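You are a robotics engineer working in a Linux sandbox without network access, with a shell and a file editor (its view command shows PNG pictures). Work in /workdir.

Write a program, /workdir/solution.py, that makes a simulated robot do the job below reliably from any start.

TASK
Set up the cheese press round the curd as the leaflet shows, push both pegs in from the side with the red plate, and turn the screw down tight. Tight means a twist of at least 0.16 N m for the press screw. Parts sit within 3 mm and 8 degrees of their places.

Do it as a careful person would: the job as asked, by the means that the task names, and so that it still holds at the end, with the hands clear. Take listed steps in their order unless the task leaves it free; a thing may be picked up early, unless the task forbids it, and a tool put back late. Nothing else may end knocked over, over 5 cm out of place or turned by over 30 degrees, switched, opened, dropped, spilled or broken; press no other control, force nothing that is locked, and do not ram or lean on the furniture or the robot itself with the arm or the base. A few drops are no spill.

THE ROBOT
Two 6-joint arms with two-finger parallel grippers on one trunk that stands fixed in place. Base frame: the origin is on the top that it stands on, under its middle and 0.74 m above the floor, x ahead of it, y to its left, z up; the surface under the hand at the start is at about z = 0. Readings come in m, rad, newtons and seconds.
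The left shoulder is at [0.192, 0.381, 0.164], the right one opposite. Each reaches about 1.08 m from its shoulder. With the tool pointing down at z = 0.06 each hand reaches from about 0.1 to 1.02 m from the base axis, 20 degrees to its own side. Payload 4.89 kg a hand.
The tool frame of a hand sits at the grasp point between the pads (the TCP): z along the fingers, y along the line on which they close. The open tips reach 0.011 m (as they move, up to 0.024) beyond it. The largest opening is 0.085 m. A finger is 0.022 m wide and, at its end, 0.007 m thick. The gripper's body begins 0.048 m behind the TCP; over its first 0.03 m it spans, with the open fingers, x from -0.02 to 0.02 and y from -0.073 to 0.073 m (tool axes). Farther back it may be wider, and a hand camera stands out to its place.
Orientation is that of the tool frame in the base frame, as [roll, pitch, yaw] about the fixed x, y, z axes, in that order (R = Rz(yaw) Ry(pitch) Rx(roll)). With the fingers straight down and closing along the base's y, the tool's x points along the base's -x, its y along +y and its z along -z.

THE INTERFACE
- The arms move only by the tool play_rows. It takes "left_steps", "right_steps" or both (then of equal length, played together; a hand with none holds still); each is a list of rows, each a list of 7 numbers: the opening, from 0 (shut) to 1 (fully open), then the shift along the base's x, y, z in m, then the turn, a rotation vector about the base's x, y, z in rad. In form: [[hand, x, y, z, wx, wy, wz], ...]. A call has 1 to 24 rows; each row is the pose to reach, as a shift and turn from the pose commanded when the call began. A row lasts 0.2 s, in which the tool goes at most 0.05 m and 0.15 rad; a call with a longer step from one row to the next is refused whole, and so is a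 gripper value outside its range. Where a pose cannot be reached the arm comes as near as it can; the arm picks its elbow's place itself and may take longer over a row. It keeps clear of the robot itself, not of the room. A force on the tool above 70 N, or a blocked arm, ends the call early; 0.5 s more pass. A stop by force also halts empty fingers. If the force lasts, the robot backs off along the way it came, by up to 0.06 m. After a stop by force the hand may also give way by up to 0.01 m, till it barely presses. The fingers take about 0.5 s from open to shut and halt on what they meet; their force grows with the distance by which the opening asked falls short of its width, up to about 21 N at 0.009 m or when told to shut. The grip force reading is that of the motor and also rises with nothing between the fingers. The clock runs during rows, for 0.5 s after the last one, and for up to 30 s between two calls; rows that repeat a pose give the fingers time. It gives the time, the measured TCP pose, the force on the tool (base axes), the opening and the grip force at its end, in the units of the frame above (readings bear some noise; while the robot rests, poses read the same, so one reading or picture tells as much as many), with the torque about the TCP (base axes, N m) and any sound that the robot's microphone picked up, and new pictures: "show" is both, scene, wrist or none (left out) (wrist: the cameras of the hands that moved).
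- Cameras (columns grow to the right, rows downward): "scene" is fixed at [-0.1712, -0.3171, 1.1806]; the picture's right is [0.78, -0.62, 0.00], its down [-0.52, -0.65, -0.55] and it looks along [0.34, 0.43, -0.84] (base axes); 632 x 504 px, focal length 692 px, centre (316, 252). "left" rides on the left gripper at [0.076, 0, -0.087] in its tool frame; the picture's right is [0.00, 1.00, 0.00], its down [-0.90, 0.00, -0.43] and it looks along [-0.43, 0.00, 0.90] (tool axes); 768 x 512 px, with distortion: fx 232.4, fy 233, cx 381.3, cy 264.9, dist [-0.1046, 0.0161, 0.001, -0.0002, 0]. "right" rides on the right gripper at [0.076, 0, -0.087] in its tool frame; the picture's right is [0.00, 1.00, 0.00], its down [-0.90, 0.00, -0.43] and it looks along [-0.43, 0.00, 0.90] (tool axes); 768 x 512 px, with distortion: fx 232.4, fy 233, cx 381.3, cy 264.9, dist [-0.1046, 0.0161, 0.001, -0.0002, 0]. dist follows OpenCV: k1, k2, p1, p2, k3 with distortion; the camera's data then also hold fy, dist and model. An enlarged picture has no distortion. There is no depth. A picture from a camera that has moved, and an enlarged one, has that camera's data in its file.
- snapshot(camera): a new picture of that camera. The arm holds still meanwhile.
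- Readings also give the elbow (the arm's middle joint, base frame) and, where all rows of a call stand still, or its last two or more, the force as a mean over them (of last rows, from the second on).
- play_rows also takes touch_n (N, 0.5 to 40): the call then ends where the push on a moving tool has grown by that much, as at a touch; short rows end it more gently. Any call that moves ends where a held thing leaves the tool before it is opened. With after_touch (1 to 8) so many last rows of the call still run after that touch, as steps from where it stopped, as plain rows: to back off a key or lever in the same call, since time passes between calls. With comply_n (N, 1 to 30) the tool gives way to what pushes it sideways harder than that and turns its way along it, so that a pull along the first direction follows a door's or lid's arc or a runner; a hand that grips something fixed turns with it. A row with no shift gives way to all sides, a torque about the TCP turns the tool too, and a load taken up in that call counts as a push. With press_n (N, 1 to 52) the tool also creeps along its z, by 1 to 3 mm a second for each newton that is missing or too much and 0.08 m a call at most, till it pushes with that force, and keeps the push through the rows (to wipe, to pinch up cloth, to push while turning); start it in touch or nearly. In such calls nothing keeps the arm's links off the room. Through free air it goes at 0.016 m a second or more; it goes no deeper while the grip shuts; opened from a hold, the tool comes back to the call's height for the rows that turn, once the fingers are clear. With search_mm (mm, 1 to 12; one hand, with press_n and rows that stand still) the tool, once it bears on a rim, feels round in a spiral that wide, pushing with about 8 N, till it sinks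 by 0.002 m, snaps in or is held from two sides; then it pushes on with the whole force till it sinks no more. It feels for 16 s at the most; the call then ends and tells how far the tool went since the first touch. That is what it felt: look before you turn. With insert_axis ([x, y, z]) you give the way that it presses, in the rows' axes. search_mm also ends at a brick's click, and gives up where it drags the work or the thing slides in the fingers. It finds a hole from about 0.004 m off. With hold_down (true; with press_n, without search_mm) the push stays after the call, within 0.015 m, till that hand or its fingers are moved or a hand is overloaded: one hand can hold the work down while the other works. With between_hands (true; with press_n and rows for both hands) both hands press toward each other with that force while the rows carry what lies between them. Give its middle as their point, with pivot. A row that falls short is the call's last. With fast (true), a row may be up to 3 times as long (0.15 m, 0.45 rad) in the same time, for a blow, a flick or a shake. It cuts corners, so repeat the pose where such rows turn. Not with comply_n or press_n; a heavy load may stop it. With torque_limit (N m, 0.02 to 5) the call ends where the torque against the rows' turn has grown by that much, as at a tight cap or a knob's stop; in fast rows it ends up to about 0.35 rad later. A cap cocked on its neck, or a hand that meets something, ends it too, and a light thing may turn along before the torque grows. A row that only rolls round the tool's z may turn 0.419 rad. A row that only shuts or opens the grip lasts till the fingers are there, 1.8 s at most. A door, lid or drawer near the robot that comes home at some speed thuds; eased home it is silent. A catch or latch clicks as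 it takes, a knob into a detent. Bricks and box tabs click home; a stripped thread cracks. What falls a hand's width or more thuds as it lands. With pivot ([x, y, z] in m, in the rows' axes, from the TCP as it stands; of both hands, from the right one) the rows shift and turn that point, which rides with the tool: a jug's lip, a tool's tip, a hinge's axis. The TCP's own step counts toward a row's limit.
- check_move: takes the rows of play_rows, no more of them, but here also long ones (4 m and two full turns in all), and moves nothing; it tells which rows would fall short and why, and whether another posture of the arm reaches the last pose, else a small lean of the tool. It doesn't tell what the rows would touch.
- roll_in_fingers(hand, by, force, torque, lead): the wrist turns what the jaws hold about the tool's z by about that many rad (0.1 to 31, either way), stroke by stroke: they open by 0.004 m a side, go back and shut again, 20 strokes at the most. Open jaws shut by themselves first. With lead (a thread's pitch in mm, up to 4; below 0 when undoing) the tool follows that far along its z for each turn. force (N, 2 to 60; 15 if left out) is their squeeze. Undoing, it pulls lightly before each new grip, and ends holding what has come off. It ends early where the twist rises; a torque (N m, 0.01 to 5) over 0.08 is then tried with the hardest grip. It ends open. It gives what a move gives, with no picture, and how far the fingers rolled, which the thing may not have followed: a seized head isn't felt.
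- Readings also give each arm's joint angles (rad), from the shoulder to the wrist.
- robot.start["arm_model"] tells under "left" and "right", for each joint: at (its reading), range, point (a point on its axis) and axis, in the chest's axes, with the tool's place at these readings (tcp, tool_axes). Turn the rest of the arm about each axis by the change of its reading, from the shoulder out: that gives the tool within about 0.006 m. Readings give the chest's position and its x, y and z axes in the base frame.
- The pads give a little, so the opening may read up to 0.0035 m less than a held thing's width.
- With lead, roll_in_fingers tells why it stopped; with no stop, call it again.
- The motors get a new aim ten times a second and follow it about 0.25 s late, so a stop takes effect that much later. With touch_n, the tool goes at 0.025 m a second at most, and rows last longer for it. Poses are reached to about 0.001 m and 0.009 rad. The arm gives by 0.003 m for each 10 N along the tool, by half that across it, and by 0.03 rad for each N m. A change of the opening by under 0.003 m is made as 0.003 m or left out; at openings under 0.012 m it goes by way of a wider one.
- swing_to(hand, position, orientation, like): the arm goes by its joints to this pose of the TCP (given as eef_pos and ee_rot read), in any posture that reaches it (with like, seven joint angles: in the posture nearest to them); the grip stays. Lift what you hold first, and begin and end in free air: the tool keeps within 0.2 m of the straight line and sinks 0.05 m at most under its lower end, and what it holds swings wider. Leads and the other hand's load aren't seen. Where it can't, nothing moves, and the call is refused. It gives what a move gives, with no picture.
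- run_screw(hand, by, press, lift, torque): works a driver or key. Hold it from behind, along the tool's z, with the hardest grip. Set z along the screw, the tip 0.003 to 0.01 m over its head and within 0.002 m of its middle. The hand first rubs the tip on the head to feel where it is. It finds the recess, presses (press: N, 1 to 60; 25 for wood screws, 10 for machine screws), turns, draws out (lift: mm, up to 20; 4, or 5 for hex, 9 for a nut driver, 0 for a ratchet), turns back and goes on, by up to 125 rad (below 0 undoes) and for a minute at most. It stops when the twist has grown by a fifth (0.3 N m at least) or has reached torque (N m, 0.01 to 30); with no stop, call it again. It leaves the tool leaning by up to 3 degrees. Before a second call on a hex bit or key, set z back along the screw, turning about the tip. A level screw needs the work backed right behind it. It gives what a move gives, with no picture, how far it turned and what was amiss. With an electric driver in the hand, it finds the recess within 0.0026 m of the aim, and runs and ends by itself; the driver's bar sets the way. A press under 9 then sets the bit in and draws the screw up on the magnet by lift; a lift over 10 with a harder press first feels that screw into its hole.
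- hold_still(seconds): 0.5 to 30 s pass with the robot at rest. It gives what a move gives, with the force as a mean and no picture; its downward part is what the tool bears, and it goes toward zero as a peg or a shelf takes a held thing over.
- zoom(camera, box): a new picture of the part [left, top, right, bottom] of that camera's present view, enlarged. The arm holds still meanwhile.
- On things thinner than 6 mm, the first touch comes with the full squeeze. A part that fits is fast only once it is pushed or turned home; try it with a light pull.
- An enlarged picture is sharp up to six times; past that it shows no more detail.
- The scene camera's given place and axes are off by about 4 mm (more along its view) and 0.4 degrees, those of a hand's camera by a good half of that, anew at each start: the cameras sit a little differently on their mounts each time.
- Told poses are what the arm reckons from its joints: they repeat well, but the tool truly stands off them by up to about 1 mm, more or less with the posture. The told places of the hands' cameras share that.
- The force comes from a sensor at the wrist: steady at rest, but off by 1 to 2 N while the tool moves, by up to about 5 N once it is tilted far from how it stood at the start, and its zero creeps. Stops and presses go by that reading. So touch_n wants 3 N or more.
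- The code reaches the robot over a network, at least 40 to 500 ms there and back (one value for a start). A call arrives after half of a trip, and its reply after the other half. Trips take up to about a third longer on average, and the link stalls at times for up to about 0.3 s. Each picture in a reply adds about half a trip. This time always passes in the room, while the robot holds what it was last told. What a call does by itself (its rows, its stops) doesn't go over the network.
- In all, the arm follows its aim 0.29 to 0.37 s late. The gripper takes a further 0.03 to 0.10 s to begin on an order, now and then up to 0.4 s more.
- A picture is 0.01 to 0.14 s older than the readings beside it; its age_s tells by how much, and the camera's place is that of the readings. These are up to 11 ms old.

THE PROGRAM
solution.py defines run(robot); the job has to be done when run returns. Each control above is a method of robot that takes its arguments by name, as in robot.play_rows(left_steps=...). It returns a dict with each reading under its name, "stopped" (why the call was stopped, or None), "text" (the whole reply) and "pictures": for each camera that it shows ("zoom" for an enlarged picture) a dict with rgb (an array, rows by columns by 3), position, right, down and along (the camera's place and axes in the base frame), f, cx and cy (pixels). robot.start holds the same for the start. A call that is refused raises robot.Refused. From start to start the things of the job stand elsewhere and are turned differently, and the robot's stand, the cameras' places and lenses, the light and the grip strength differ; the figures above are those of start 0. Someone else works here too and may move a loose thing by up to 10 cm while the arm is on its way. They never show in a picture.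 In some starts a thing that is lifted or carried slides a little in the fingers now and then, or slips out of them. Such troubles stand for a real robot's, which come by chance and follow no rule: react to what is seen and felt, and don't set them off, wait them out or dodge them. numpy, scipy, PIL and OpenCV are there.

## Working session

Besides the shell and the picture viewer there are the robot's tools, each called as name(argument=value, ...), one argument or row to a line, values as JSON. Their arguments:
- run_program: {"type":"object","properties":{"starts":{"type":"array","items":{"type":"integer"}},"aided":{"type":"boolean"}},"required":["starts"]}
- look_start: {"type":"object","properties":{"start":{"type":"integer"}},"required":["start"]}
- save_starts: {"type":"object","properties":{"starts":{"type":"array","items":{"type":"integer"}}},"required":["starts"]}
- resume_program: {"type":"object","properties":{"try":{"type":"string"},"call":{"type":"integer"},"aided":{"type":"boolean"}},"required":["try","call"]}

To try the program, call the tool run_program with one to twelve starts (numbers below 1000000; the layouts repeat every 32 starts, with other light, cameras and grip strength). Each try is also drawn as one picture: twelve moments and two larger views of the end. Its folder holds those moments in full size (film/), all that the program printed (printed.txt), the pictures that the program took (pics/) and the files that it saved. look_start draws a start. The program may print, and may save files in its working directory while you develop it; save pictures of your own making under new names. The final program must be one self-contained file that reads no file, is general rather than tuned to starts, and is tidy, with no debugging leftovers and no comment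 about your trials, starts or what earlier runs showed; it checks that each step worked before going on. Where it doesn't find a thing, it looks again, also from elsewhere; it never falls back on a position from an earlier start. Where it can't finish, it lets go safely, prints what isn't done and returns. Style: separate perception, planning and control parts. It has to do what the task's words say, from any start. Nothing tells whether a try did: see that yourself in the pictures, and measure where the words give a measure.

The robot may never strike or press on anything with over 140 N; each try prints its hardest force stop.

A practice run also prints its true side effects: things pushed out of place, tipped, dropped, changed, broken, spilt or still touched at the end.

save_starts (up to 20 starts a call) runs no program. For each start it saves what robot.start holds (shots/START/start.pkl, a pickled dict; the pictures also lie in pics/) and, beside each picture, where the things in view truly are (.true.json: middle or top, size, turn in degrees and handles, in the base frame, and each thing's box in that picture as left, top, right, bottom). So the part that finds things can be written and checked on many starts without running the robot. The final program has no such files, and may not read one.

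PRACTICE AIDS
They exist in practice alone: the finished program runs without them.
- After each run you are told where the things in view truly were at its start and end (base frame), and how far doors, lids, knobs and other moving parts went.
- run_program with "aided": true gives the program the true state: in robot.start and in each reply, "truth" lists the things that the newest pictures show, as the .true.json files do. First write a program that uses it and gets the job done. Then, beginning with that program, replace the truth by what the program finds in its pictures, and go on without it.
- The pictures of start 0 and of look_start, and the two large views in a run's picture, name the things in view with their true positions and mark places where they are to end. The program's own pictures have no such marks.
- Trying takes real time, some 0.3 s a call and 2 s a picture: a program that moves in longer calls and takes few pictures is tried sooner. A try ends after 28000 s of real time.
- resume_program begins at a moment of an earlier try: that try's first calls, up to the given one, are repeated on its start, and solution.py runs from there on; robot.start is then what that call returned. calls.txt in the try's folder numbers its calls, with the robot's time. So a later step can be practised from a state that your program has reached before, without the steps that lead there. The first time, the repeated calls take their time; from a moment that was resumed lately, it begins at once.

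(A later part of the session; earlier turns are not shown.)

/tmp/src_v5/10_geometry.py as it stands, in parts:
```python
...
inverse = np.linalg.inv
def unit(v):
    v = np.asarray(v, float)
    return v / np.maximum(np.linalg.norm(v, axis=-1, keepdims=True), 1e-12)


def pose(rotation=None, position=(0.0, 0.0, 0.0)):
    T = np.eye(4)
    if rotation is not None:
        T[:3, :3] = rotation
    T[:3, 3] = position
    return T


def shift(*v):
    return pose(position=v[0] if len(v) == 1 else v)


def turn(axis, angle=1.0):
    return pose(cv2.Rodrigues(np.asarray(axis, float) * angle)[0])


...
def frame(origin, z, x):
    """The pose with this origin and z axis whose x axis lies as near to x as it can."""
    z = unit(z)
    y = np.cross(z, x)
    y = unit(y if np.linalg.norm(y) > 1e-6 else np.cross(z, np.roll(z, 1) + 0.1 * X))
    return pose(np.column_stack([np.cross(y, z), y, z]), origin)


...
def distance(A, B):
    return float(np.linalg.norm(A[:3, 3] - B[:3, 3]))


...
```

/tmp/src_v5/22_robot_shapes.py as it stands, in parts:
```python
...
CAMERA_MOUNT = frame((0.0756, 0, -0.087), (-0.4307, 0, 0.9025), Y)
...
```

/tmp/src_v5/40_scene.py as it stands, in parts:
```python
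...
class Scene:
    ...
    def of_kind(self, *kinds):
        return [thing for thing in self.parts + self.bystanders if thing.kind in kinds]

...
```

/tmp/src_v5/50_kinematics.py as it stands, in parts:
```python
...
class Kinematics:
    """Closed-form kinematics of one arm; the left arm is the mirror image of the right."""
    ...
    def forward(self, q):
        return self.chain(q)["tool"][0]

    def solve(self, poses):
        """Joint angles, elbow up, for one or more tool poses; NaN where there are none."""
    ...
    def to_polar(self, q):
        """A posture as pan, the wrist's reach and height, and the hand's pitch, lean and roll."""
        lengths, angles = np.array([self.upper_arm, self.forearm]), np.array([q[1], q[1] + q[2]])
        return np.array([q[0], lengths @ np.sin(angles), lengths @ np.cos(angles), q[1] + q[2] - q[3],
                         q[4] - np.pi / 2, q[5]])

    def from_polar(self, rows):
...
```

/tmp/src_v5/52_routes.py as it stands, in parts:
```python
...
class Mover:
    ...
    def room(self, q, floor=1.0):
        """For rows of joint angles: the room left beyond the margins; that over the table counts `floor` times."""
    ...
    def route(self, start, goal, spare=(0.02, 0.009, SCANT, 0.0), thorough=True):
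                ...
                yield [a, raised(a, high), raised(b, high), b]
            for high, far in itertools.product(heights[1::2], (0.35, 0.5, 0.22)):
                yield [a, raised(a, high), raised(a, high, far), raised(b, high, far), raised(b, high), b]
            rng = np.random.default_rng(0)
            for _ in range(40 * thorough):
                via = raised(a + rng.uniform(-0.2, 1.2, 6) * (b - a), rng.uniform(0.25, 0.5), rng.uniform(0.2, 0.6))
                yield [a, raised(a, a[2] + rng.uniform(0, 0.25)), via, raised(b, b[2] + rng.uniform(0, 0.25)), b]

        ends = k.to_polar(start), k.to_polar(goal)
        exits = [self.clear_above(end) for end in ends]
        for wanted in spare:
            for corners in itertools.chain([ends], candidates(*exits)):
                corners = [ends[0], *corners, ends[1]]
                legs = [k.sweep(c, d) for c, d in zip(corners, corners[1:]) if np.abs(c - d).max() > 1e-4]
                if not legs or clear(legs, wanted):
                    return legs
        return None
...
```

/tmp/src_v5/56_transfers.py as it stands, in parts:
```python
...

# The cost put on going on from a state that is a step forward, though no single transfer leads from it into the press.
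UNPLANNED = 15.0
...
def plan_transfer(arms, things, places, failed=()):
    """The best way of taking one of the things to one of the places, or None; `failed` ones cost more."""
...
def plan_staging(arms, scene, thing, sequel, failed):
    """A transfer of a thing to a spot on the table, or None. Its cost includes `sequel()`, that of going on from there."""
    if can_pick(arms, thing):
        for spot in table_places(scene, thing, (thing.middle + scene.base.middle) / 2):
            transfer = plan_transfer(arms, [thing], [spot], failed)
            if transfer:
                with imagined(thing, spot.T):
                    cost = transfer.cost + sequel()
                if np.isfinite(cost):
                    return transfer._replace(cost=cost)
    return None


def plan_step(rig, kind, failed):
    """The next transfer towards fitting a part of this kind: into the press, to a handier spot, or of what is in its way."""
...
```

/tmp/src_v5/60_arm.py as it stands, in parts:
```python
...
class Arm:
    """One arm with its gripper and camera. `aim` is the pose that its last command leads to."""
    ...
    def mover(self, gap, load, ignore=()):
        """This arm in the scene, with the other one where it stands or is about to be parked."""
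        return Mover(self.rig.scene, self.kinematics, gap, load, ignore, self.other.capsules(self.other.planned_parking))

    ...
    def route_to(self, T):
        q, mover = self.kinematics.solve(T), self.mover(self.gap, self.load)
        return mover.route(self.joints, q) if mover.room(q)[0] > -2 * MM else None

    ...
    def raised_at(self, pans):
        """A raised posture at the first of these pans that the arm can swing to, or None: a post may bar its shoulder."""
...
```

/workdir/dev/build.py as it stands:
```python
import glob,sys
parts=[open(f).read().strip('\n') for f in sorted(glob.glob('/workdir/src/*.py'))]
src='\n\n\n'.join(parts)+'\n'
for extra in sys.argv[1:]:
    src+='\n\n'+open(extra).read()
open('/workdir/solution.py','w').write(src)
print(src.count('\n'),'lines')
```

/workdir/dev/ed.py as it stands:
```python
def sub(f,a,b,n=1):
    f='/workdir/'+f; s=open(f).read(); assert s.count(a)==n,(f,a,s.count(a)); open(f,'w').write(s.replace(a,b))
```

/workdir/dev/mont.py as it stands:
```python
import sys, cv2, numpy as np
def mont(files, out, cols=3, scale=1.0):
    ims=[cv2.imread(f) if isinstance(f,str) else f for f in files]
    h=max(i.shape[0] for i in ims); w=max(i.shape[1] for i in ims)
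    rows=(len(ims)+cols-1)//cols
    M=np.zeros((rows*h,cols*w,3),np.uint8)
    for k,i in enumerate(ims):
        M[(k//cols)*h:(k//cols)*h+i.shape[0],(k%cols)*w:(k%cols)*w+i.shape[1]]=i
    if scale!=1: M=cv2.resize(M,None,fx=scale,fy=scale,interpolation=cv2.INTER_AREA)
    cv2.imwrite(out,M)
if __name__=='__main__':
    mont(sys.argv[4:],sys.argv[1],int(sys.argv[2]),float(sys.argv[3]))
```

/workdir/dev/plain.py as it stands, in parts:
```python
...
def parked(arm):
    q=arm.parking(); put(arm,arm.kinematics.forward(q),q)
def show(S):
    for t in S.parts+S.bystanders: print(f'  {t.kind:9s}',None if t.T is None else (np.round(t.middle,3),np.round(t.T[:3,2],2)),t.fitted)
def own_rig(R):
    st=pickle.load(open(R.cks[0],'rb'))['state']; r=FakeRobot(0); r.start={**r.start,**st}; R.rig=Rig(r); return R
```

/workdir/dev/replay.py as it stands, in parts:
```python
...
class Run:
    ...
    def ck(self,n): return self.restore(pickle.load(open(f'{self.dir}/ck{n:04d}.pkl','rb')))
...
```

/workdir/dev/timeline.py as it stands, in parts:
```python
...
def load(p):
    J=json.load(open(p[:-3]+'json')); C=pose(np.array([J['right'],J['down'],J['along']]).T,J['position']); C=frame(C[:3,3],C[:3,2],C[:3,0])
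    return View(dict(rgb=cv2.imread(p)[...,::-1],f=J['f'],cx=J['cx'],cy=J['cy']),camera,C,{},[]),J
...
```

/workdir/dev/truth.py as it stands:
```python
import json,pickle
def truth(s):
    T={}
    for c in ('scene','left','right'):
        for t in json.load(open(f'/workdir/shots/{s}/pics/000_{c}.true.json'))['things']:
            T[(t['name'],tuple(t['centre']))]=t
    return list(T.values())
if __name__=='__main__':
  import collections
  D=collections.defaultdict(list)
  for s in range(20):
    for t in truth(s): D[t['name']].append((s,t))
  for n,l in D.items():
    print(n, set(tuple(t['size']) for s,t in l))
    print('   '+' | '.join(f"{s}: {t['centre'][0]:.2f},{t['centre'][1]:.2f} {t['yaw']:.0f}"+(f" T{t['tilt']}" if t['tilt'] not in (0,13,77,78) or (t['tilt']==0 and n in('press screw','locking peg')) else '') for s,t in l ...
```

```bash
cd /workdir && ls runs/070_start375/pics | grep json | awk -F_ '$1>=265' | sort -n | head -40 | tr '\n' ' '; python - <<'E'
import json,glob,os
import numpy as np
for p in sorted(glob.glob('/workdir/runs/070_start375/pics/*_zoom.json'),key=lambda p:int(os.path.basename(p).split('_')[0]))[-45:]:
    J=json.load(open(p)); print(os.path.basename(p),np.round(J['position'],3),np.round(J['along'],2),round(J['f']))
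E
grep -n "==" runs/052_start55/log.txt | head -30; ls runs/052_start55/ | head -40 | tr '\n' ' '; cat src/50_kinematics.py
```

```text
266_zoom.json 267_zoom.json 269_zoom.json 270_zoom.json 277_zoom.json 280_zoom.json 282_zoom.json 289_zoom.json 293_zoom.json 294_zoom.json 296_zoom.json 297_zoom.json 304_zoom.json 307_zoom.json 309_zoom.json 317_zoom.json 319_zoom.json 321_zoom.json 324_zoom.json 345_zoom.json 347_zoom.json 355_zoom.json 358_zoom.json 362_zoom.json 385_zoom.json 388_zoom.json 390_zoom.json 392_zoom.json 409_zoom.json 411_zoom.json 418_zoom.json 420_zoom.json 423_zoom.json 444_zoom.json 446_zoom.json 450_zoom.json 240_zoom.json [ 0.232 -0.323  0.198] [ 0.08  0.05 -1.  ] 975
242_zoom.json [ 0.366 -0.084  0.276] [ 0.04  0.08 -1.  ] 966
243_zoom.json [ 0.366 -0.084  0.276] [ 0.04  0.08 -1.  ] 388
245_zoom.json [ 0.366 -0.085  0.257] [ 0.04  0.09 -1.  ] 966
246_zoom.json [ 0.366 -0.084  0.257] [ 0.04  0.09 -1.  ] 351
252_zoom.json [ 0.378 -0.062  0.308] [ 0.04  0.09 -1.  ] 1322
256_zoom.json [ 0.114 -0.172  0.34 ] [ 0.19  0.38 -0.9 ] 1093
258_zoom.json [ 0.114 -0.174  0.299] [ 0.19  0.39 -0.9 ] 819
264_zoom.json [ 0.116 -0.173  0.325] [ 0.18  0.39 -0.9 ] 682
266_zoom.json [ 0.388 -0.216  0.327] [-0.02  0.43 -0.9 ] 1366
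267_zoom.json [ 0.387 -0.216  0.327] [-0.02  0.43 -0.9 ] 630
269_zoom.json [ 0.388 -0.215  0.306] [-0.02  0.43 -0.9 ] 1366
270_zoom.json [ 0.388 -0.215  0.306] [-0.02  0.43 -0.9 ] 630
277_zoom.json [ 0.387 -0.215  0.35 ] [-0.02  0.43 -0.9 ] 1157
280_zoom.json [ 0.516 -0.354  0.204] [ 0.26 -0.03 -0.96] 354
282_zoom.json [ 0.508 -0.355  0.163] [ 0.26 -0.03 -0.96] 279
289_zoom.json [ 0.503 -0.354  0.189] [ 0.26 -0.03 -0.97] 253
293_zoom.json [0.498 0.475 0.157] [-0.   -0.27 -0.96] 254
294_zoom.json [0.498 0.475 0.157] [-0.   -0.27 -0.96] 216
296_zoom.json [0.498 0.478 0.136] [ 0.   -0.29 -0.96] 253
297_zoom.json [0.498 0.478 0.136] [ 0.   -0.29 -0.96] 215
304_zoom.json [0.498 0.468 0.203] [ 0.   -0.29 -0.96] 355
307_zoom.json [0.469 0.667 0.168] [ 0.2  -0.58 -0.79] 1184
309_zoom.json [0.458 0.642 0.139] [ 0.19 -0.58 -0.79] 1035
317_zoom.json [0.5   0.585 0.348] [-0.32 -0.44 -0.84] 370
319_zoom.json [0.358 0.408 0.368] [ 0.28  0.3  -0.91] 384
321_zoom.json [0.319 0.211 0.38 ] [ 0.12  0.6  -0.79] 564
324_zoom.json [0.482 0.402 0.465] [-0.04  0.32 -0.95] 466
345_zoom.json [0.465 0.6   0.169] [ 0.2  -0.58 -0.79] 1174
347_zoom.json [0.455 0.573 0.141] [ 0.2  -0.57 -0.8 ] 1027
355_zoom.json [0.519 0.58  0.41 ] [-0.36 -0.42 -0.83] 449
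358_zoom.json [0.36  0.383 0.368] [ 0.3   0.27 -0.91] 379
362_zoom.json [0.335 0.215 0.323] [ 0.17  0.25 -0.95] 533
385_zoom.json [0.411 0.556 0.173] [ 0.4  -0.42 -0.82] 664
388_zoom.json [0.52  0.577 0.41 ] [-0.36 -0.41 -0.84] 451
390_zoom.json [0.36  0.38  0.368] [ 0.3   0.28 -0.91] 379
392_zoom.json [0.333 0.214 0.323] [ 0.17  0.58 -0.79] 432
409_zoom.json [0.407 0.566 0.17 ] [ 0.39 -0.44 -0.81] 631
411_zoom.json [0.414 0.533 0.148] [ 0.4  -0.43 -0.81] 522
418_zoom.json [0.526 0.576 0.409] [-0.37 -0.41 -0.83] 447
420_zoom.json [0.339 0.382 0.433] [ 0.3   0.27 -0.91] 461
423_zoom.json [0.339 0.214 0.323] [ 0.18  0.25 -0.95] 535
444_zoom.json [0.522 0.578 0.409] [-0.37 -0.41 -0.83] 446
446_zoom.json [0.362 0.381 0.367] [ 0.3   0.28 -0.91] 378
450_zoom.json [0.336 0.215 0.323] [ 0.17  0.25 -0.95] 533
12:[76 187s c86] == dish dish left cost 1.39 g0.00 w5/23 tilt 19 side 0 at [0.136 0.04  0.01 ] park -1.0
26:[101 248s c106] == drainer drainer left cost 4.72 g1.12 w76/85 tilt 30 side 0 at [0.213 0.392 0.007] park -1.0
45:[130 313s c117] == curd curd right cost 2.29 g0.00 w56/74 tilt 0 side 0 at [0.534 0.226 0.017] park -1.0
57:[152 381s c144] == curd curd left cost 6.59 g1.41 w56/74 tilt 12 side 0 at [0.611 0.177 0.018] park -1.0
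75:[191 492s c159] == hoop hoop right cost 0.98 g0.00 w67/85 tilt 0 side 0 at [0.312 0.167 0.026] park -1.0
92:[214 533s c166] == follower follower right cost 2.31 g0.79 w22/40 tilt 45 side 0 at [ 0.172 -0.374  0.017] park -1.0
108:[237 569s c169] == block block right cost 0.92 g0.35 w40/58 tilt 20 side 0 at [ 0.265 -0.305  0.013] park -1.0
125:[261 605s c172] == post post right cost 0.48 g0.00 w20/38 tilt 0 side 1 at [ 0.15  -0.106  0.097] park -1.0
139:[284 640s c185] == post post right cost 6.28 g1.70 w28/46 tilt 10 side None at [ 0.538 -0.359  0.016] park -1.0
153:[315 738s c195] == post post left cost 2.46 g1.35 w28/46 tilt 30 side -1 at [ 0.12  -0.141  0.016] park -1.0
170:[343 798s c197] == beam beam right cost 0.56 g0.00 w36/54 tilt 1 side 0 at [ 0.251 -0.022  0.013] park -1.0
calls.txt ck0076.pkl ck0101.pkl ck0130.pkl ck0139.pkl ck0179.pkl ck0214.pkl ck0237.pkl ck0261.pkl ck0284.pkl ck0343.pkl ck0372.pkl film film.png log.txt looks.pkl pics printed.txt solution.py # ======================================================================================
# Planning: kinematics
# ======================================================================================


class Kinematics:
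    """Closed-form kinematics of one arm; the left arm is the mirror image of the right."""

    JOINTS = [0, 1, 3, 4, 5, 6]

    def __init__(self, model, chest):
        point = np.array(model["point"])[self.JOINTS] + chest
        axis = np.array(model["axis"])[self.JOINTS]
        self.mirror = np.array([1.0, np.sign(axis[0, 2]), 1.0])
        self.limits = np.array(model["range"])[self.JOINTS] + [0.04, -0.04]
        self.base = point[0]
        across = axis[1] * self.mirror[1]
        self.shoulder_offset, self.wrist_offset = (point[[1, 4]] - self.base) @ across
        self.upper_arm = np.linalg.norm(np.cross(point[2] - point[1], across))
        self.forearm = np.linalg.norm(np.cross(point[3] - point[2], across))
        self.wrist = abs((point[5] - point[4]) @ axis[4])
        self.hand = abs((np.array(model["tcp"]) + chest - point[4]) @ axis[5])

    def chain(self, q):
        """For rows of joint angles: named points and directions of the arm, and the tool's poses."""
        q = np.atleast_2d(q)
        cos, sin = (lambda a: np.cos(a)[:, None]), (lambda a: np.sin(a)[:, None])
        out, side = cos(q[:, 0]) * X + sin(q[:, 0]) * Y, cos(q[:, 0]) * Y - sin(q[:, 0]) * X
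        pitch, lean = q[:, 1] + q[:, 2] - q[:, 3], q[:, 4] - np.pi / 2
        link = cos(pitch) * out - sin(pitch) * Z
        tool_z = -cos(lean) * (sin(pitch) * out + cos(pitch) * Z) - sin(lean) * side
        tool_x = -cos(q[:, 5]) * link - sin(q[:, 5]) * np.cross(tool_z, link)
        elbow = self.upper_arm * (sin(q[:, 1]) * out + cos(q[:, 1]) * Z)
        wrist = elbow + self.forearm * (sin(q[:, 1] + q[:, 2]) * out + cos(q[:, 1] + q[:, 2]) * Z)
        knuckle = wrist + self.wrist_offset * side + self.wrist * link
        side, link, tool_z, tool_x, elbow, wrist, knuckle = (
            v * self.mirror for v in (side, link, tool_z, tool_x, elbow, wrist, knuckle))
        T = np.tile(np.eye(4), (len(q), 1, 1))
        T[:, :3] = np.stack([tool_x, np.cross(tool_z, tool_x), tool_z, self.base + knuckle + self.hand * tool_z], -1)
        return dict(side=side, link=link, elbow=self.base + elbow, wrist=self.base + wrist,
                    knuckle=self.base + knuckle, tool=T)

    def forward(self, q):
        return self.chain(q)["tool"][0]

    def solve(self, poses):
        """Joint angles, elbow up, for one or more tool poses; NaN where there are none."""
        T = np.reshape(poses, (-1, 4, 4))
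        tool_x, tool_z = T[:, :3, 0] * self.mirror, T[:, :3, 2] * self.mirror
        knuckle = (T[:, :3, 3] - self.base) * self.mirror - self.hand * tool_z
        dot = lambda a, b: np.sum(a * b, -1)
        with np.errstate(invalid="ignore", divide="ignore"):
            pan = wrap(np.arctan2(knuckle[:, 1], knuckle[:, 0])
                       - np.arcsin(self.wrist_offset / np.hypot(knuckle[:, 0], knuckle[:, 1])))
            out = np.outer(np.cos(pan), X) + np.outer(np.sin(pan), Y)
            lean = np.arcsin(np.clip(-dot(tool_z, np.cross(Z, out)), -1, 1))
            pitch = np.arctan2(-dot(tool_z, out), -tool_z[:, 2])
            link = np.cos(pitch)[:, None] * out - np.outer(np.sin(pitch), Z)
            wrist = knuckle - self.wrist * link
            roll = np.arctan2(-dot(tool_x, np.cross(tool_z, link)), -dot(tool_x, link))
        q = self.from_polar(np.column_stack([pan, dot(wrist, out), wrist[:, 2], pitch, lean, roll]))
        return q if np.ndim(poses) == 3 else q[0]

    def to_polar(self, q):
        """A posture as pan, the wrist's reach and height, and the hand's pitch, lean and roll."""
        lengths, angles = np.array([self.upper_arm, self.forearm]), np.array([q[1], q[1] + q[2]])
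        return np.array([q[0], lengths @ np.sin(angles), lengths @ np.cos(angles), q[1] + q[2] - q[3],
                         q[4] - np.pi / 2, q[5]])

    def from_polar(self, rows):
        pan, far, high, pitch, lean, roll = rows.T
        with np.errstate(invalid="ignore"):
            elbow = np.arccos((far ** 2 + high ** 2 - self.upper_arm ** 2 - self.forearm ** 2)
                              / (2 * self.upper_arm * self.forearm))
            shoulder = np.arctan2(far, high) - np.arctan2(self.forearm * np.sin(elbow),
                                                          self.upper_arm + self.forearm * np.cos(elbow))
            q = np.column_stack([pan, shoulder, elbow, shoulder + elbow - pitch, lean + np.pi / 2, roll])
            allowed = np.all((q > self.limits[:, 0]) & (q < self.limits[:, 1]), 1) & (np.abs(pan) < 2.2)
            regular = (elbow > 0.3) & (elbow < 2.76) & (np.abs(lean) < 1.25) & (far + self.wrist * np.cos(pitch) > 0.09)
        q[~(allowed & regular)] = np.nan
        return q

    def sweep(self, a, b):
        """Closely spaced joint angles from one polar posture to another."""
        travel = np.abs(b - a) @ [max(a[1], b[1]) + 0.2, 1, 1, 0.35, 0.35, 0.12]
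        return self.from_polar(a + np.linspace(0, 1, int(travel / 0.012) + 2)[:, None] * (b - a))
```

```bash
cd /workdir && cat src/70_looking.py; cat src/22_robot_shapes.py
```

```text
# ======================================================================================
# Control: moving the cameras to look
# ======================================================================================

# Postures from which an arm's camera covers its half of the table: pan, the wrist's reach, and the hand's pitch.
SURVEY = ((0.85, 0.27, 0.0), (0.5, 0.38, 0.1), (0.15, 0.44, 0.15), (0.15, 0.2, 0.0), (-0.45, 0.4, 0.15),
          (-0.75, 0.17, 0.0), (-1.35, 0.24, 0.0))
SECOND_SURVEY = ((0.7, 0.4, 0.3), (0.55, 0.15, -0.3), (0.3, 0.3, -0.4), (-0.15, 0.42, -0.1), (-0.3, 0.25, -0.4),
                 (-0.9, 0.35, -0.2), (-1.25, 0.17, -0.4))


def facing(direction, yaw):
    """The tool's orientation in which its camera sees along a direction, clear of the fingers."""
    return frame((0, 0, 0), direction, [np.cos(yaw), np.sin(yaw), 0]) @ turn(X, -0.33) @ inverse(CAMERA_MOUNT)


def travel_to_any(arm, tools):
    """Goes to the first of the poses that the arm can take with room to spare; tells whether there was one."""
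    tools = np.array(tools)
    q = arm.kinematics.solve(tools)
    out_from_column = np.linalg.norm((arm.kinematics.chain(q)["knuckle"] - arm.kinematics.base)[:, :2], axis=1)
    easy = (arm.mover(arm.gap, arm.load).room(q) > 0.012) & (np.abs(q[:, 0]) < 1.7) & (out_from_column > 0.22)
    return any(arm.travel(T) for T in tools[easy][:3])


def go_to_viewpoint(arm, target, far, tilt, azimuth, yaw=0.0):
    """Goes to see a target from about this side; the angles count from the direction in which the arm reaches."""
    heading = np.arctan2(*(target - arm.kinematics.base)[1::-1])
    ahead, wanted = apply(turn(Z, heading), X), apply(turn(Z, heading + azimuth) @ turn(Y, tilt), Z)
    sides = [unit(wanted + lean * ahead) for lean in (0, -0.4, 0.4, -0.8)]
    return travel_to_any(arm, [shift(target + (far + more) * side) @ facing(-side, heading - np.pi / 2 + yaw + twist)
                               for side, more, twist in itertools.product(sides, (0, 0.07), (0, -0.6, 0.6, -1.3, 1.3))])


def look_at_shoulder(arm, pan):
    """Views of the table round the arm's column, where its shoulder will swing, taken with the first joint at `pan`."""
    kinematics, views = arm.kinematics, []
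    for far in (0.42, 0.22):
        chain = {name: v[0] for name, v in kinematics.chain(kinematics.from_polar(np.array([[pan, far, 0.45, 0, 0, 0]]))).items()}
        sight = kinematics.base * [1, 1, 0] + 0.2 * chain["side"] + 0.08 * chain["link"] - chain["knuckle"]
        turns = [facing(sight, np.arctan2(chain["link"][1], chain["link"][0]) + yaw) for yaw in (-1.57, -0.8, -2.4)]
        if travel_to_any(arm, [pose(R[:3, :3], chain["knuckle"] + kinematics.hand * R[:3, 2]) for R in turns]):
            views.append(arm.look())
    return views


def survey_with(arm, postures):
    kinematics, views = arm.kinematics, []
    for pan, far, pitch in postures:
        if any(arm.travel(kinematics.forward(kinematics.from_polar(np.array([[pan, far + more, 0.42, 0, 0, pan]]))[0])
                          @ turn(Y, pitch - 1.5 * more)) for more in (0, 0.08, 0.16)):
            views.append(arm.look())
    return views


def survey(rig, postures):
    """Views of the whole table."""
    views = []
    for arm in sorted(rig.arms, key=lambda arm: -arm.joints[0]):
        arm.other.park()
        views += survey_with(arm, postures[::1 if arm.joints[0] > -0.3 else -1])
    return views


def first_survey(rig):
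    """Views of the whole table, taken so that no shoulder swings before standing posts have been looked for."""
    scene, views = rig.scene, [arm.look() for arm in rig.arms]
    pans = {arm: arm.joints[0] for arm in rig.arms}
    early = views + [view for arm in rig.arms for view in look_at_shoulder(arm, pans[arm])]
    scene.find(scene.of_kind("post"), early, 0.45)
    for arm in sorted(rig.arms, key=lambda arm: -pans[arm]):
        arm.other.park()
        for pan in np.arange(pans[arm] + 0.7, 0.6, 0.7):
            early += look_at_shoulder(arm, pan)
            scene.find(scene.of_kind("post"), early, 0.45)
        views += survey_with(arm, SURVEY)
    return views


def look_round(rig, spot, radius=0.2):
    """Views of a spot and what lies round it, from several sides."""
    spot, views = np.array([*spot[:2], min(spot[2], 0.1)]), []
    points = spot + radius * np.array([X, -X, Y, -Y])
    for arm in sorted(rig.arms, key=lambda arm: abs(np.linalg.norm(spot - arm.kinematics.base) - 0.45) - arm.camera.calibrated):
        if len(views) < 3:
            arm.other.park()
            for tilt, azimuth in ((0.5, 1.6), (0.0, 0.0), (0.5, -1.6), (0.45, np.pi)):
                if go_to_viewpoint(arm, spot, 0.38, tilt, azimuth):
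                    views.append(arm.look(points))
    return views


def find_in_press(scene, views):
    """Looks for the part that was to go in next at its place, if it is missing."""
    kind = next_kind(scene)
    for place in open_places(scene, kind) if kind else ():
        for part in [part for part in scene.missing() if part.kind == kind][:1]:
            scene.find_at(part, landings(scene, kind, place), views)


def look_again(rig, spot):
    """Brings the scene up to date round a spot, and over the whole table if a part is then missing."""
    scene = rig.scene
    views = look_round(rig, spot)
    find_in_press(scene, views)
    scene.review(views, np.maximum(spot - [0.3, 0.3, 1], scene.LOW), np.minimum(spot + [0.3, 0.3, 1], scene.HIGH))
    if scene.missing():
        search_table(rig, views)


def search_table(rig, views):
    """Looks over the whole table, twice if need be, for what is missing; `views` are still valid ones."""
    for postures in (SURVEY, SECOND_SURVEY):
        views = views + survey(rig, postures)
        rig.scene.review(views)
        find_in_press(rig.scene, views)
        if not rig.scene.missing():
            break
    rig.scene.map_rest(views)


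def calibrate(arm):
    """Finds how the arm's camera truly sits, from views of its finger pads and of the base; gives those of the base."""
    scene = arm.rig.scene
    if not arm.can_face(scene.base.middle):
        return []
    arm.other.park()
    arm.grip(FULL_GAP)
    for _ in range(2):
        views = []
        for far, tilt, azimuth, yaw in ((0.27, 0.05, 0, 1.5), (0.3, 0.55, -1.6, 0), (0.3, 0.55, 1.6, 0), (0.27, 0.05, 0, -1.5)):
            if go_to_viewpoint(arm, scene.base.middle, far, tilt, azimuth, yaw):
                views.append(arm.look(scene.base.corners, 0.012))
        pads = arm.look(corners_of(OPEN_PADS, arm.tool), 0.003)
        pads.screens = []
        if len(views) < 2 or scene.calibrate(arm.camera, arm.name, views + [pads]):
            return views
        look_again(arm.rig, scene.base.middle)
    return []


def find_red_plate(rig):
    """Looks at the base's long sides till it is plain which of them bears the red plate."""
    scene, views = rig.scene, []
    for tilt, arm in itertools.product((0.8, 0.45), sorted(rig.arms, key=lambda arm: -arm.joints[0])):
        arm.other.park()
        reach = scene.base.middle - arm.kinematics.base
        for side in (-1, 1):
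            outward = side * scene.base.T[:3, 1]
            azimuth = np.arctan2(np.cross(reach, outward)[2], reach @ outward)
            if go_to_viewpoint(arm, scene.base.middle, 0.3, tilt, azimuth):
                views.append(arm.look(scene.base.corners, 0.012))
        if views and scene.refit(scene.base, views, 0.003) < SURE:
            raise Trouble("the base is not where it was seen", scene.base.middle)
        if scene.face_base(views):
            return
    raise Trouble("the red plate was not seen on the base", scene.base.middle)


def explore(rig):
    """Finds the kit and all else on the table, and calibrates the cameras."""
    scene, views = rig.scene, first_survey(rig)
    scene.take_stock(views)
    if scene.missing():
        views += survey(rig, SECOND_SURVEY)
        scene.take_stock(views)
    if scene.base.T is None:
        raise Unfinished("the base was not found")
    scene.face_base(views)
    if not scene.face_base([view for arm in sorted(rig.arms, key=lambda arm: -arm.joints[0]) for view in calibrate(arm)]):
        find_red_plate(rig)
    for thing in scene.known([scene.base]):
        scene.refit(thing, nearest_views(views, thing.kind, thing.T, scene.scenery([thing])), 0.004)
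    scene.raise_sunken()
# ======================================================================================
# The robot's own shape
# ======================================================================================

FULL_GAP, PAD_GIVE = 0.0853, 1.3 * MM
CAMERA_MOUNT = frame((0.0756, 0, -0.087), (-0.4307, 0, 0.9025), Y)
TOOL_DOWN = frame((0, 0, 0), -Z, -X)

# The robot may stop an arm that comes nearer than this to its own shoulder and column, a column's foot, or the other arm.
OWN_BERTH, FOOT_BERTH, OTHER_BERTH, LEAST_BERTH = 0.028, 0.042, 0.034, 0.005


def finger_reach(gap):
    """How far the finger tips stand beyond the tool's origin at an opening."""
    return 0.011 - 0.044 + np.sqrt(0.0575 ** 2 - (0.037 - (FULL_GAP - gap) / 2) ** 2)


def bar(a, b, width, thickness):
    """A link of the gripper, between two points (y, z) of the tool frame."""
    a, b = np.array([0, *a]), np.array([0, *b])
    half = np.array([width, thickness, thickness]) / 2
    return Block(-half, half + np.linalg.norm(b - a) * Z, radius=0.45 * thickness, place=frame(a, b - a, X))


def finger_pads(gap):
    y, tip = gap / 2, finger_reach(gap)
    return [Block((-0.011, y, tip - 0.038), (0.011, y + 0.0073, tip), place=turn(Z, a)) for a in (0, np.pi)]


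@lru_cache(None)
def gripper_body(gap_mm):
    """The gripper in the tool frame, for an opening in whole millimetres."""
    gap = gap_mm * MM
    y, tip, shut = gap / 2, finger_reach(gap), 1 - gap / FULL_GAP
    solids = finger_pads(gap)
    elbow = (0.063 - 0.012 * shut ** 1.5, -0.088 + 0.024 * shut)
    for a in (0, np.pi):
        solids.append(Block((-0.008, y + 0.007, tip - 0.045), (0.008, y + 0.0138, tip - 0.0065), place=turn(Z, a)))
    for s in (-1, 1):
        inner, outer = (s * (y + 0.0075), tip - 0.043), (s * (y + 0.026), tip - 0.051)
        solids += [bar(inner, (s * 0.013, -0.078), 0.036, 0.012), bar(inner, outer, 0.026, 0.012),
                   bar(outer, (s * elbow[0], elbow[1]), 0.027, 0.013)]
    solids += [Block((-0.017, -0.022, -0.075), (0.017, 0.022, -0.049)),
               Block((-0.02, -0.05, -0.095), (0.02, 0.05, -0.066), radius=0.012)]
    return Body(solids)


def spheres_in(block):
    """Spheres (x, y, z, radius) that fill a block."""
    radius = block.half.min()
    ticks = [np.linspace(lo + radius, hi - radius, int(np.ceil((hi - lo - 2 * radius) / (1.9 * radius) - 0.01)) + 1)
             for lo, hi in zip(block.low, block.high)]
    centres = apply(block.place, list(itertools.product(*ticks)))
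    return np.column_stack([centres, np.full(len(centres), radius)])


@lru_cache(None)
def hand_spheres(gap_mm):
    """Rows of (x, y, z, radius, margin) that stand for the gripper and its camera."""
    solids = gripper_body(gap_mm).solids
    corners = np.vstack([pad.corners() for pad in solids[:2]])
    groups = [(np.column_stack([corners, np.zeros(len(corners))]), MM),
              (np.vstack([spheres_in(s) for s in solids[:4]]), 1.2 * MM),
              (np.vstack([spheres_in(s) for s in solids[4:]]), 3 * MM),
              (np.array([[0, 0, -0.105, 0.04], [0, 0, -0.135, 0.043], [-0.042, 0, -0.105, 0.022],
                         [0.05, 0, -0.11, 0.02], [0.082, -0.01, -0.099, 0.024], [0.082, 0.01, -0.099, 0.024]]), 8 * MM)]
    return np.vstack([np.column_stack([rows, np.full(len(rows), margin)]) for rows, margin in groups])


def arm_capsules(kinematics, q):
    """The arm's links as (start, end, radius), from the shoulder to the wrist, for rows of joint angles."""
    c = kinematics.chain(q)
    side, link, elbow, wrist, knuckle = (c[k] for k in ("side", "link", "elbow", "wrist", "knuckle"))
    base, tool_z = kinematics.base + 0 * side, c["tool"][:, :3, 2]
    offset = kinematics.shoulder_offset * side
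    return [(base + 0.05 * side, base + 0.158 * side, 0.062), (base + offset, elbow + offset, 0.052),
            (elbow + 0.02 * side, elbow + 0.155 * side, 0.06), (elbow, wrist, 0.042),
            (wrist - 0.015 * side, wrist + 0.11 * side, 0.042), (knuckle - 0.11 * link, knuckle, 0.042),
            (knuckle - 0.02 * tool_z, knuckle + 0.085 * tool_z, 0.042)]


def stand_capsules(bases):
    """What of the robot never moves: the arms' columns and the camera pole between them."""
    found = [((0, 0, 0), (0, 0, 0.03), 0.05), ((-0.08, 0, 0.075), (0.025, 0, 0.075), 0.035),
             ((-0.01, 0, 0.08), (-0.2, 0, 0.9), 0.025)]
    for base in bases:
        foot = base * [1, 1, 0]
        found += [(foot, foot + 0.016 * Z, 0.078), (foot + 0.054 * Z, foot + 0.056 * Z, 0.062, FOOT_BERTH),
                  (foot + 0.062 * Z, base + 0.015 * Z, 0.062, OWN_BERTH)]
    return [Capsule(*c) for c in found]


class Capsule:
    """A round-ended rod in the base frame; it screens and collides like a body, and arms give it a berth."""

    def __init__(self, start, end, thickness, berth=LEAST_BERTH):
        self.start, self.span = np.ravel(start).astype(float), np.ravel(end) - np.ravel(start)
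        self.thickness, self.berth = thickness, berth
        self.middle = self.start + self.span / 2
        self.radius = np.linalg.norm(self.span) / 2 + thickness

    def depth(self, points, within=None):
        p = points - self.start
        p = p - np.clip(p @ self.span / (self.span @ self.span), 0, 1)[..., None] * self.span
        return np.sqrt(np.einsum("...i,...i", p, p)) - self.thickness
```

```bash
cd /workdir && cat dev/offline.py | head -30; cat > /tmp/r375.py <<'E'
exec(open('/workdir/dev/plain.py').read())
R=own_rig(Run('052_start55')); rig=R.ck(284); S=rig.scene
L,Rr=rig.arms
print('bases',L.kinematics.base,Rr.kinematics.base,'edge',S.left_edge)
show(S)
def tool_of(n):
    J=json.load(open(f'/workdir/runs/070_start375/pics/{n}_zoom.json'))
    C=pose(np.array([J['right'],J['down'],J['along']]).T,J['position']); C=frame(C[:3,3],C[:3,2],C[:3,0])
    return C@inverse(CAMERA_MOUNT)
if __name__=='__main__':
  for n in (289,293,304,307,317,319,321,324,345,355,362,450):
    T=tool_of(n); print(n,np.round(T[:3,3],3),'R',np.round(Rr.kinematics.to_polar(Rr.kinematics.solve(T)),2),'L',np.round(L.kinematics.to_polar(L.kinematics.solve(T)),2))
E
python /tmp/r375.py
```

```text
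import sys,pickle,collections,time,types,os; sys.path.insert(0,'/workdir/dev')
from load import load; load(globals())
exec(open('/workdir/dev/devkit.py').read())
from mont import mont
from truth import truth as truth_of
class FakeRobot:
    class Refused(Exception): pass
    def __init__(self,s): self.start=pickle.load(open(f'/workdir/shots/{s}/start.pkl','rb'))
    def zoom(self,camera,box): return dict(pictures=dict(zoom=dict(rgb=self.start['pictures'][camera]['rgb'],f=194.6,cx=381.15,cy=265.4)))
def rig_of(s):
    rig=Rig(FakeRobot(s)); S=rig.scene
    if os.path.exists(f'/workdir/viz/found{s}.pkl'):
        for kind,T,sc in pickle.load(open(f'/workdir/viz/found{s}.pkl','rb'))[0]:
            next(t for t in S.parts+S.bystanders if t.kind==kind and t.T is None).T=T
    fill_from_truth(S,truth_of(s)); return rig
bases [0.06   0.4201 0.1639] [ 0.06   -0.4199  0.1639] edge 0.5250000000000001
  base      (array([ 0.384, -0.051,  0.02 ]), array([-0., -0.,  1.])) False
  dish      (array([ 0.385, -0.051,  0.048]), array([-0.,  0.,  1.])) True
  drainer   (array([ 0.384, -0.052,  0.049]), array([0., 0., 1.])) True
  curd      (array([ 0.385, -0.051,  0.063]), array([-0., -0.,  1.])) True
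  hoop      (array([ 0.386, -0.05 ,  0.071]), array([0., 0., 1.])) True
  follower  (array([ 0.386, -0.051,  0.097]), array([-0., -0.,  1.])) True
  block     (array([ 0.386, -0.051,  0.115]), array([-0., -0.,  1.])) True
  post      (array([ 0.387, -0.139,  0.107]), array([-0., -0.,  1.])) True
  post      (array([ 0.538, -0.359,  0.016]), array([ 0.99, -0.11, -0.  ])) False
  beam      (array([ 0.251, -0.022,  0.015]), array([-0., -0.,  1.])) False
  peg       (array([ 0.189, -0.512,  0.008]), array([ 0.99, -0.06,  0.1 ])) False
  peg       (array([ 0.329, -0.44 ,  0.006]), array([-0.7 , -0.7 ,  0.11])) False
  screw     (array([ 0.427, -0.429,  0.016]), array([-0.89,  0.39,  0.24])) False
  leaflet   (array([ 0.581, -0.078,  0.135]), array([0., 0., 1.])) False
  leaflet   None False
  holder    (array([ 0.392, -0.288,  0.016]), array([-0.,  0.,  1.])) False
  rest      (array([ 0.258, -0.402,  0.007]), array([ 0., -0.,  1.])) False
  saucer    (array([0.413, 0.285, 0.004]), array([ 0., -0.,  1.])) False
289 [ 0.561 -0.36   0.09 ] R [-0.15  0.43  0.18  0.18  0.   -0.04] L [nan nan nan nan nan nan]
293 [0.498 0.416 0.058] R [ 0.92  0.8   0.12 -0.14 -0.11  2.5 ] L [-0.2   0.32  0.13 -0.03  0.17 -1.78]
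304 [0.498 0.406 0.105] R [nan nan nan nan nan nan] L [-0.2   0.32  0.18 -0.03  0.15 -1.76]
307 [0.521 0.611 0.081] R [nan nan nan nan nan nan] L [-0.81  0.53  0.16  0.71 -0.28 -0.79]
317 [0.436 0.542 0.263] R [nan nan nan nan nan nan] L [-0.92  0.3   0.34  0.35 -0.39  2.14]
319 [0.379 0.47  0.273] R [nan nan nan nan nan nan] L [-0.95  0.1   0.31 -0.15 -0.4   0.89]
321 [0.305 0.29  0.298] R [ 1.16  0.54  0.27 -0.58  0.31 -1.43] L [ 0.48  0.12  0.29 -0.33  0.57  2.87]
324 [0.47  0.466 0.37 ] R [nan nan nan nan nan nan] L [-0.52  0.28  0.45  0.   -0.13  1.29]
345 [0.516 0.544 0.082] R [nan nan nan nan nan nan] L [-0.73  0.49  0.16  0.69 -0.33 -0.73]
355 [0.45  0.542 0.326] R [nan nan nan nan nan nan] L [-0.88  0.33  0.41  0.36 -0.38  2.1 ]
362 [0.328 0.228 0.209] R [ 1.07  0.47  0.16 -0.7   0.24 -2.68] L [ 0.7   0.2   0.21 -0.15  0.72 -1.98]
450 [0.33  0.227 0.208] R [ 1.07  0.47  0.16 -0.7   0.25 -2.68] L [ 0.7   0.2   0.21 -0.16  0.72 -1.99]
```

```bash
cd /workdir && cat > /tmp/e6.py <<'E'
exec(open('/workdir/dev/ed.py').read())
sub('src/50_kinematics.py','''    def sweep(self, a, b):''','''    def within_bounds(self, polar):
        """A polar posture, eased a little if it lies outside the bounds that plans keep to: a fine move may end there."""
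        easy = np.array([np.clip(polar[0], -1.7, 1.7), 0.4, polar[2], 0, 0, polar[5]])
        steps = polar + np.linspace(0, 0.25, 51)[:, None] * (easy - polar)
        return steps[np.argmin(np.isnan(self.from_polar(steps)).any(1))]

    def sweep(self, a, b):''')
sub('src/52_routes.py','ends = k.to_polar(start), k.to_polar(goal)','ends = k.within_bounds(k.to_polar(start)), k.to_polar(goal)')
sub('src/56_transfers.py','''# The cost put on going on''','''# A thing is set down on the table no further than this from the arm's column.
EASY_REACH = 0.8

# The cost put on going on''')
sub('src/56_transfers.py','''            transfer = plan_transfer(arms, [thing], [spot], failed)
''','''            near = [arm for arm in arms if np.linalg.norm(spot.T[:2, 3] - arm.kinematics.base[:2]) < EASY_REACH]
            transfer = plan_transfer(near, [thing], [spot], failed)
''')
E
python /tmp/e6.py && python dev/build.py && cat > /tmp/t375.py <<'E'
__name__='x'
exec(open('/tmp/r375.py').read())
k=Rr.kinematics
post=[p for p in S.of_kind('post') if not p.fitted][0]
T0=post.T
post.T=shift(0.503,0.365,0)@turn(Z,np.pi/2+0.11)@shift(-post.middle*[1,1,0])@post.T
T=tool_of(304)
# unconstrained solve
import types
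fp=Kinematics.from_polar
def loose(self,rows):
    pan, far, high, pitch, lean, roll = rows.T
    elbow = np.arccos(np.clip((far ** 2 + high ** 2 - self.upper_arm ** 2 - self.forearm ** 2)/ (2 * self.upper_arm * self.forearm),-1,1))
    shoulder = np.arctan2(far, high) - np.arctan2(self.forearm * np.sin(elbow),self.upper_arm + self.forearm * np.cos(elbow))
    return np.column_stack([pan, shoulder, elbow, shoulder + elbow - pitch, lean + np.pi / 2, roll])
Kinematics.from_polar=loose; q=k.solve(T); Kinematics.from_polar=fp
print('q',np.round(q,3),'polar',np.round(k.to_polar(q),3),'eased',np.round(k.within_bounds(k.to_polar(q)),3))
put(Rr,T,q,0.046); parked(L)
t=time.time(); qq=Rr.raised_at(Arm.PARKING); print('park',qq,time.time()-t)
legs=Rr.route_to(k.forward(qq)); print([len(l) for l in legs], Rr.mover(.046,None).room(np.vstack(legs)).min(), mm(k.forward(legs[0][0])[:3,3]-T[:3,3]))
t=time.time(); P=plan_step(rig,'post',[]); print(P.arm.name,P.cost,P.place.side,time.time()-t)
# staging from the original state
post.T=T0; parked(Rr)
t=time.time(); P=plan_step(rig,'post',[]); print(P.arm.name,P.cost,P.place.side,np.round(P.place.T[:3,3],3),time.time()-t)
# other bounds
rng=np.random.default_rng(0); worst=0; bad=0; n=0
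for _ in range(20000):
    p=np.array([rng.uniform(-2.25,2.25),rng.uniform(0,.82),rng.uniform(-.05,.5),rng.uniform(-1.4,1.4),rng.uniform(-1.3,1.3),rng.uniform(-3,3)])
    q0=k.from_polar(p[None])[0]
    if np.isnan(q0).any(): continue
    T1=shift(rng.normal(0,.005,3))@k.forward(q0)@turn(unit(rng.normal(size=3)),0.04)
    if not np.isnan(k.solve(T1)).any() or T1[2,2]>0.1: continue
    Kinematics.from_polar=loose; q1=k.solve(T1); Kinematics.from_polar=fp
    if np.isnan(q1).any(): continue
    q1=np.clip(q1,k.limits[:,0]+1e-3,k.limits[:,1]-1e-3)
    e=k.from_polar(k.within_bounds(k.to_polar(q1))[None])[0]; n+=1
    if np.isnan(e).any(): bad+=1; print('bad',np.round(q1,2),np.round(k.to_polar(q1),2))
    else:
        d=distance(k.forward(e),k.forward(q1)); worst=max(worst,d)
        if d>0.025: print('far',round(d,3),np.round(q1,2),np.round(k.to_polar(q1),2))
print(n,bad,worst); print(k.limits)
E
python /tmp/t375.py | tail -40
```

```text
3299 lines
  leaflet   None False
  holder    (array([ 0.392, -0.288,  0.016]), array([-0.,  0.,  1.])) False
  rest      (array([ 0.258, -0.402,  0.007]), array([ 0., -0.,  1.])) False
  saucer    (array([0.413, 0.285, 0.004]), array([ 0., -0.,  1.])) False
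q [0.916 1.252 0.229 1.6   1.482 2.487] polar [ 0.916  0.794  0.169 -0.12  -0.088  2.487] eased [ 0.916  0.79   0.169 -0.119 -0.088  2.487]
park [-1.         -0.14622916  1.71838183  1.57215268  1.57079633  0.        ] 0.3173060417175293
[8, 15, 31, 128, 3] 0.030005565014315803 [-2.4 -3.5 -0.2]
left 2.5000340500257323 -1 0.803147554397583
right 7.523721027393664 None [0.328 0.288 0.015] 14.286049604415894
far 0.031 [-2.28 -0.71  2.36  1.32  1.15  1.47] [-2.28  0.11  0.29  0.33 -0.43  1.47]
far 0.027 [-2.11 -0.49  2.28  3.05  0.25 -2.74] [-2.11  0.18  0.29 -1.26 -1.32 -2.74]
far 0.049 [-2.26 -0.85  2.7   3.13  0.85  1.56] [-2.26  0.06  0.17 -1.28 -0.72  1.56]
far 0.036 [-0.86 -0.96  2.77  0.86  1.44 -1.96] [-0.86  0.03  0.15  0.96 -0.13 -1.96]
far 0.039 [ 1.55 -1.12  2.77  1.74  0.61 -1.43] [ 1.55  0.01  0.15 -0.09 -0.96 -1.43]
far 0.04 [-2.25 -0.74  2.74  0.97  1.32 -2.07] [-2.25  0.07  0.15  1.02 -0.25 -2.07]
far 0.032 [-0.64 -0.79  2.78  1.02  1.63  2.63] [-0.64  0.06  0.14  0.96  0.06  2.63]
far 0.031 [-0.57 -1.01  2.76  0.6   1.37 -1.98] [-0.57  0.03  0.16  1.15 -0.2  -1.98]
far 0.039 [-2.13 -0.91  2.04  2.22  2.59 -0.14] [-2.13  0.02  0.43 -1.08  1.02 -0.14]
far 0.028 [ 0.92 -1.2   2.53  0.71  0.81  0.3 ] [ 0.92 -0.02  0.25  0.62 -0.76  0.3 ]
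far 0.027 [ 2.03 -1.    2.72  2.39  0.28 -1.95] [ 2.03  0.03  0.17 -0.66 -1.29 -1.95]
far 0.031 [ 1.03 -0.75  2.8   1.26  2.71  0.63] [1.03 0.06 0.13 0.78 1.14 0.63]
far 0.025 [ 1.46 -0.97  2.    0.48  1.57 -2.85] [ 1.46 -0.01  0.44  0.56 -0.   -2.85]
far 0.025 [ 2.19 -0.94  2.68  1.1   0.26 -2.21] [ 2.19  0.04  0.19  0.64 -1.31 -2.21]
far 0.027 [ 0.02  0.35  2.79  4.53  1.25 -1.37] [ 0.02  0.15  0.01 -1.39 -0.32 -1.37]
far 0.041 [-2.25 -0.77  2.18  0.9   2.3  -0.98] [-2.25  0.09  0.37  0.51  0.73 -0.98]
far 0.046 [-0.65 -1.04  2.08  0.46  1.58 -0.  ] [-0.65 -0.03  0.41  0.57  0.01 -0.  ]
far 0.027 [-1.85 -0.28  2.68  3.54  2.87  2.7 ] [-1.85  0.15  0.12 -1.14  1.3   2.7 ]
far 0.027 [ 0.42 -0.87  1.81  0.19  0.71 -1.21] [ 0.42 -0.01  0.51  0.74 -0.86 -1.21]
far 0.027 [-2.23 -0.47  2.04  2.84  1.63 -2.09] [-2.23  0.2   0.38 -1.26  0.06 -2.09]
far 0.05 [ 2.25 -0.85  2.3   0.76  1.44 -1.89] [ 2.25  0.07  0.33  0.69 -0.13 -1.89]
far 0.042 [ 2.22 -0.76  2.46  2.84  0.45  2.69] [ 2.22  0.1   0.26 -1.14 -1.12  2.69]
far 0.049 [ 1.44 -1.13  2.67  2.57  0.25  2.19] [ 1.44  0.01  0.19 -1.02 -1.32  2.19]
far 0.032 [-0.03 -0.97  2.64  0.39  1.67 -1.4 ] [-0.03  0.04  0.2   1.27  0.1  -1.4 ]
362 0 0.050473999191980846
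[[-2.92706  2.92706]
 [-1.61806  1.91477]
 [ 0.07491  2.82234]
 [-1.11192  4.72475]
 [-2.92706  2.92706]
 [-3.01433  3.01433]]
```

```bash
cd /workdir && python dev/build.py && python /tmp/lint.py; cp solution.py /tmp/final_v6.py; rm -rf /tmp/src_v6; cp -r src /tmp/src_v6; diff /tmp/final_v5.py /tmp/final_v6.py
```

```text
3299 lines
unused arg limbs eye
unused arg limbs spacing
unused arg depth within
max len 130 0 73
1586a1587,1592
>     def within_bounds(self, polar):
>         """A polar posture, eased a little if it lies outside the bounds that plans keep to: a fine move may end there."""
>         easy = np.array([np.clip(polar[0], -1.7, 1.7), 0.4, polar[2], 0, 0, polar[5]])
>         steps = polar + np.linspace(0, 0.25, 51)[:, None] * (easy - polar)
>         return steps[np.argmin(np.isnan(self.from_polar(steps)).any(1))]
> 
1719c1725
<         ends = k.to_polar(start), k.to_polar(goal)
---
>         ends = k.within_bounds(k.to_polar(start)), k.to_polar(goal)
1982a1989,1991
> # A thing is set down on the table no further than this from the arm's column.
> EASY_REACH = 0.8
> 
2091c2100,2101
<             transfer = plan_transfer(arms, [thing], [spot], failed)
---
>             near = [arm for arm in arms if np.linalg.norm(spot.T[:2, 3] - arm.kinematics.base[:2]) < EASY_REACH]
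>             transfer = plan_transfer(near, [thing], [spot], failed)
```

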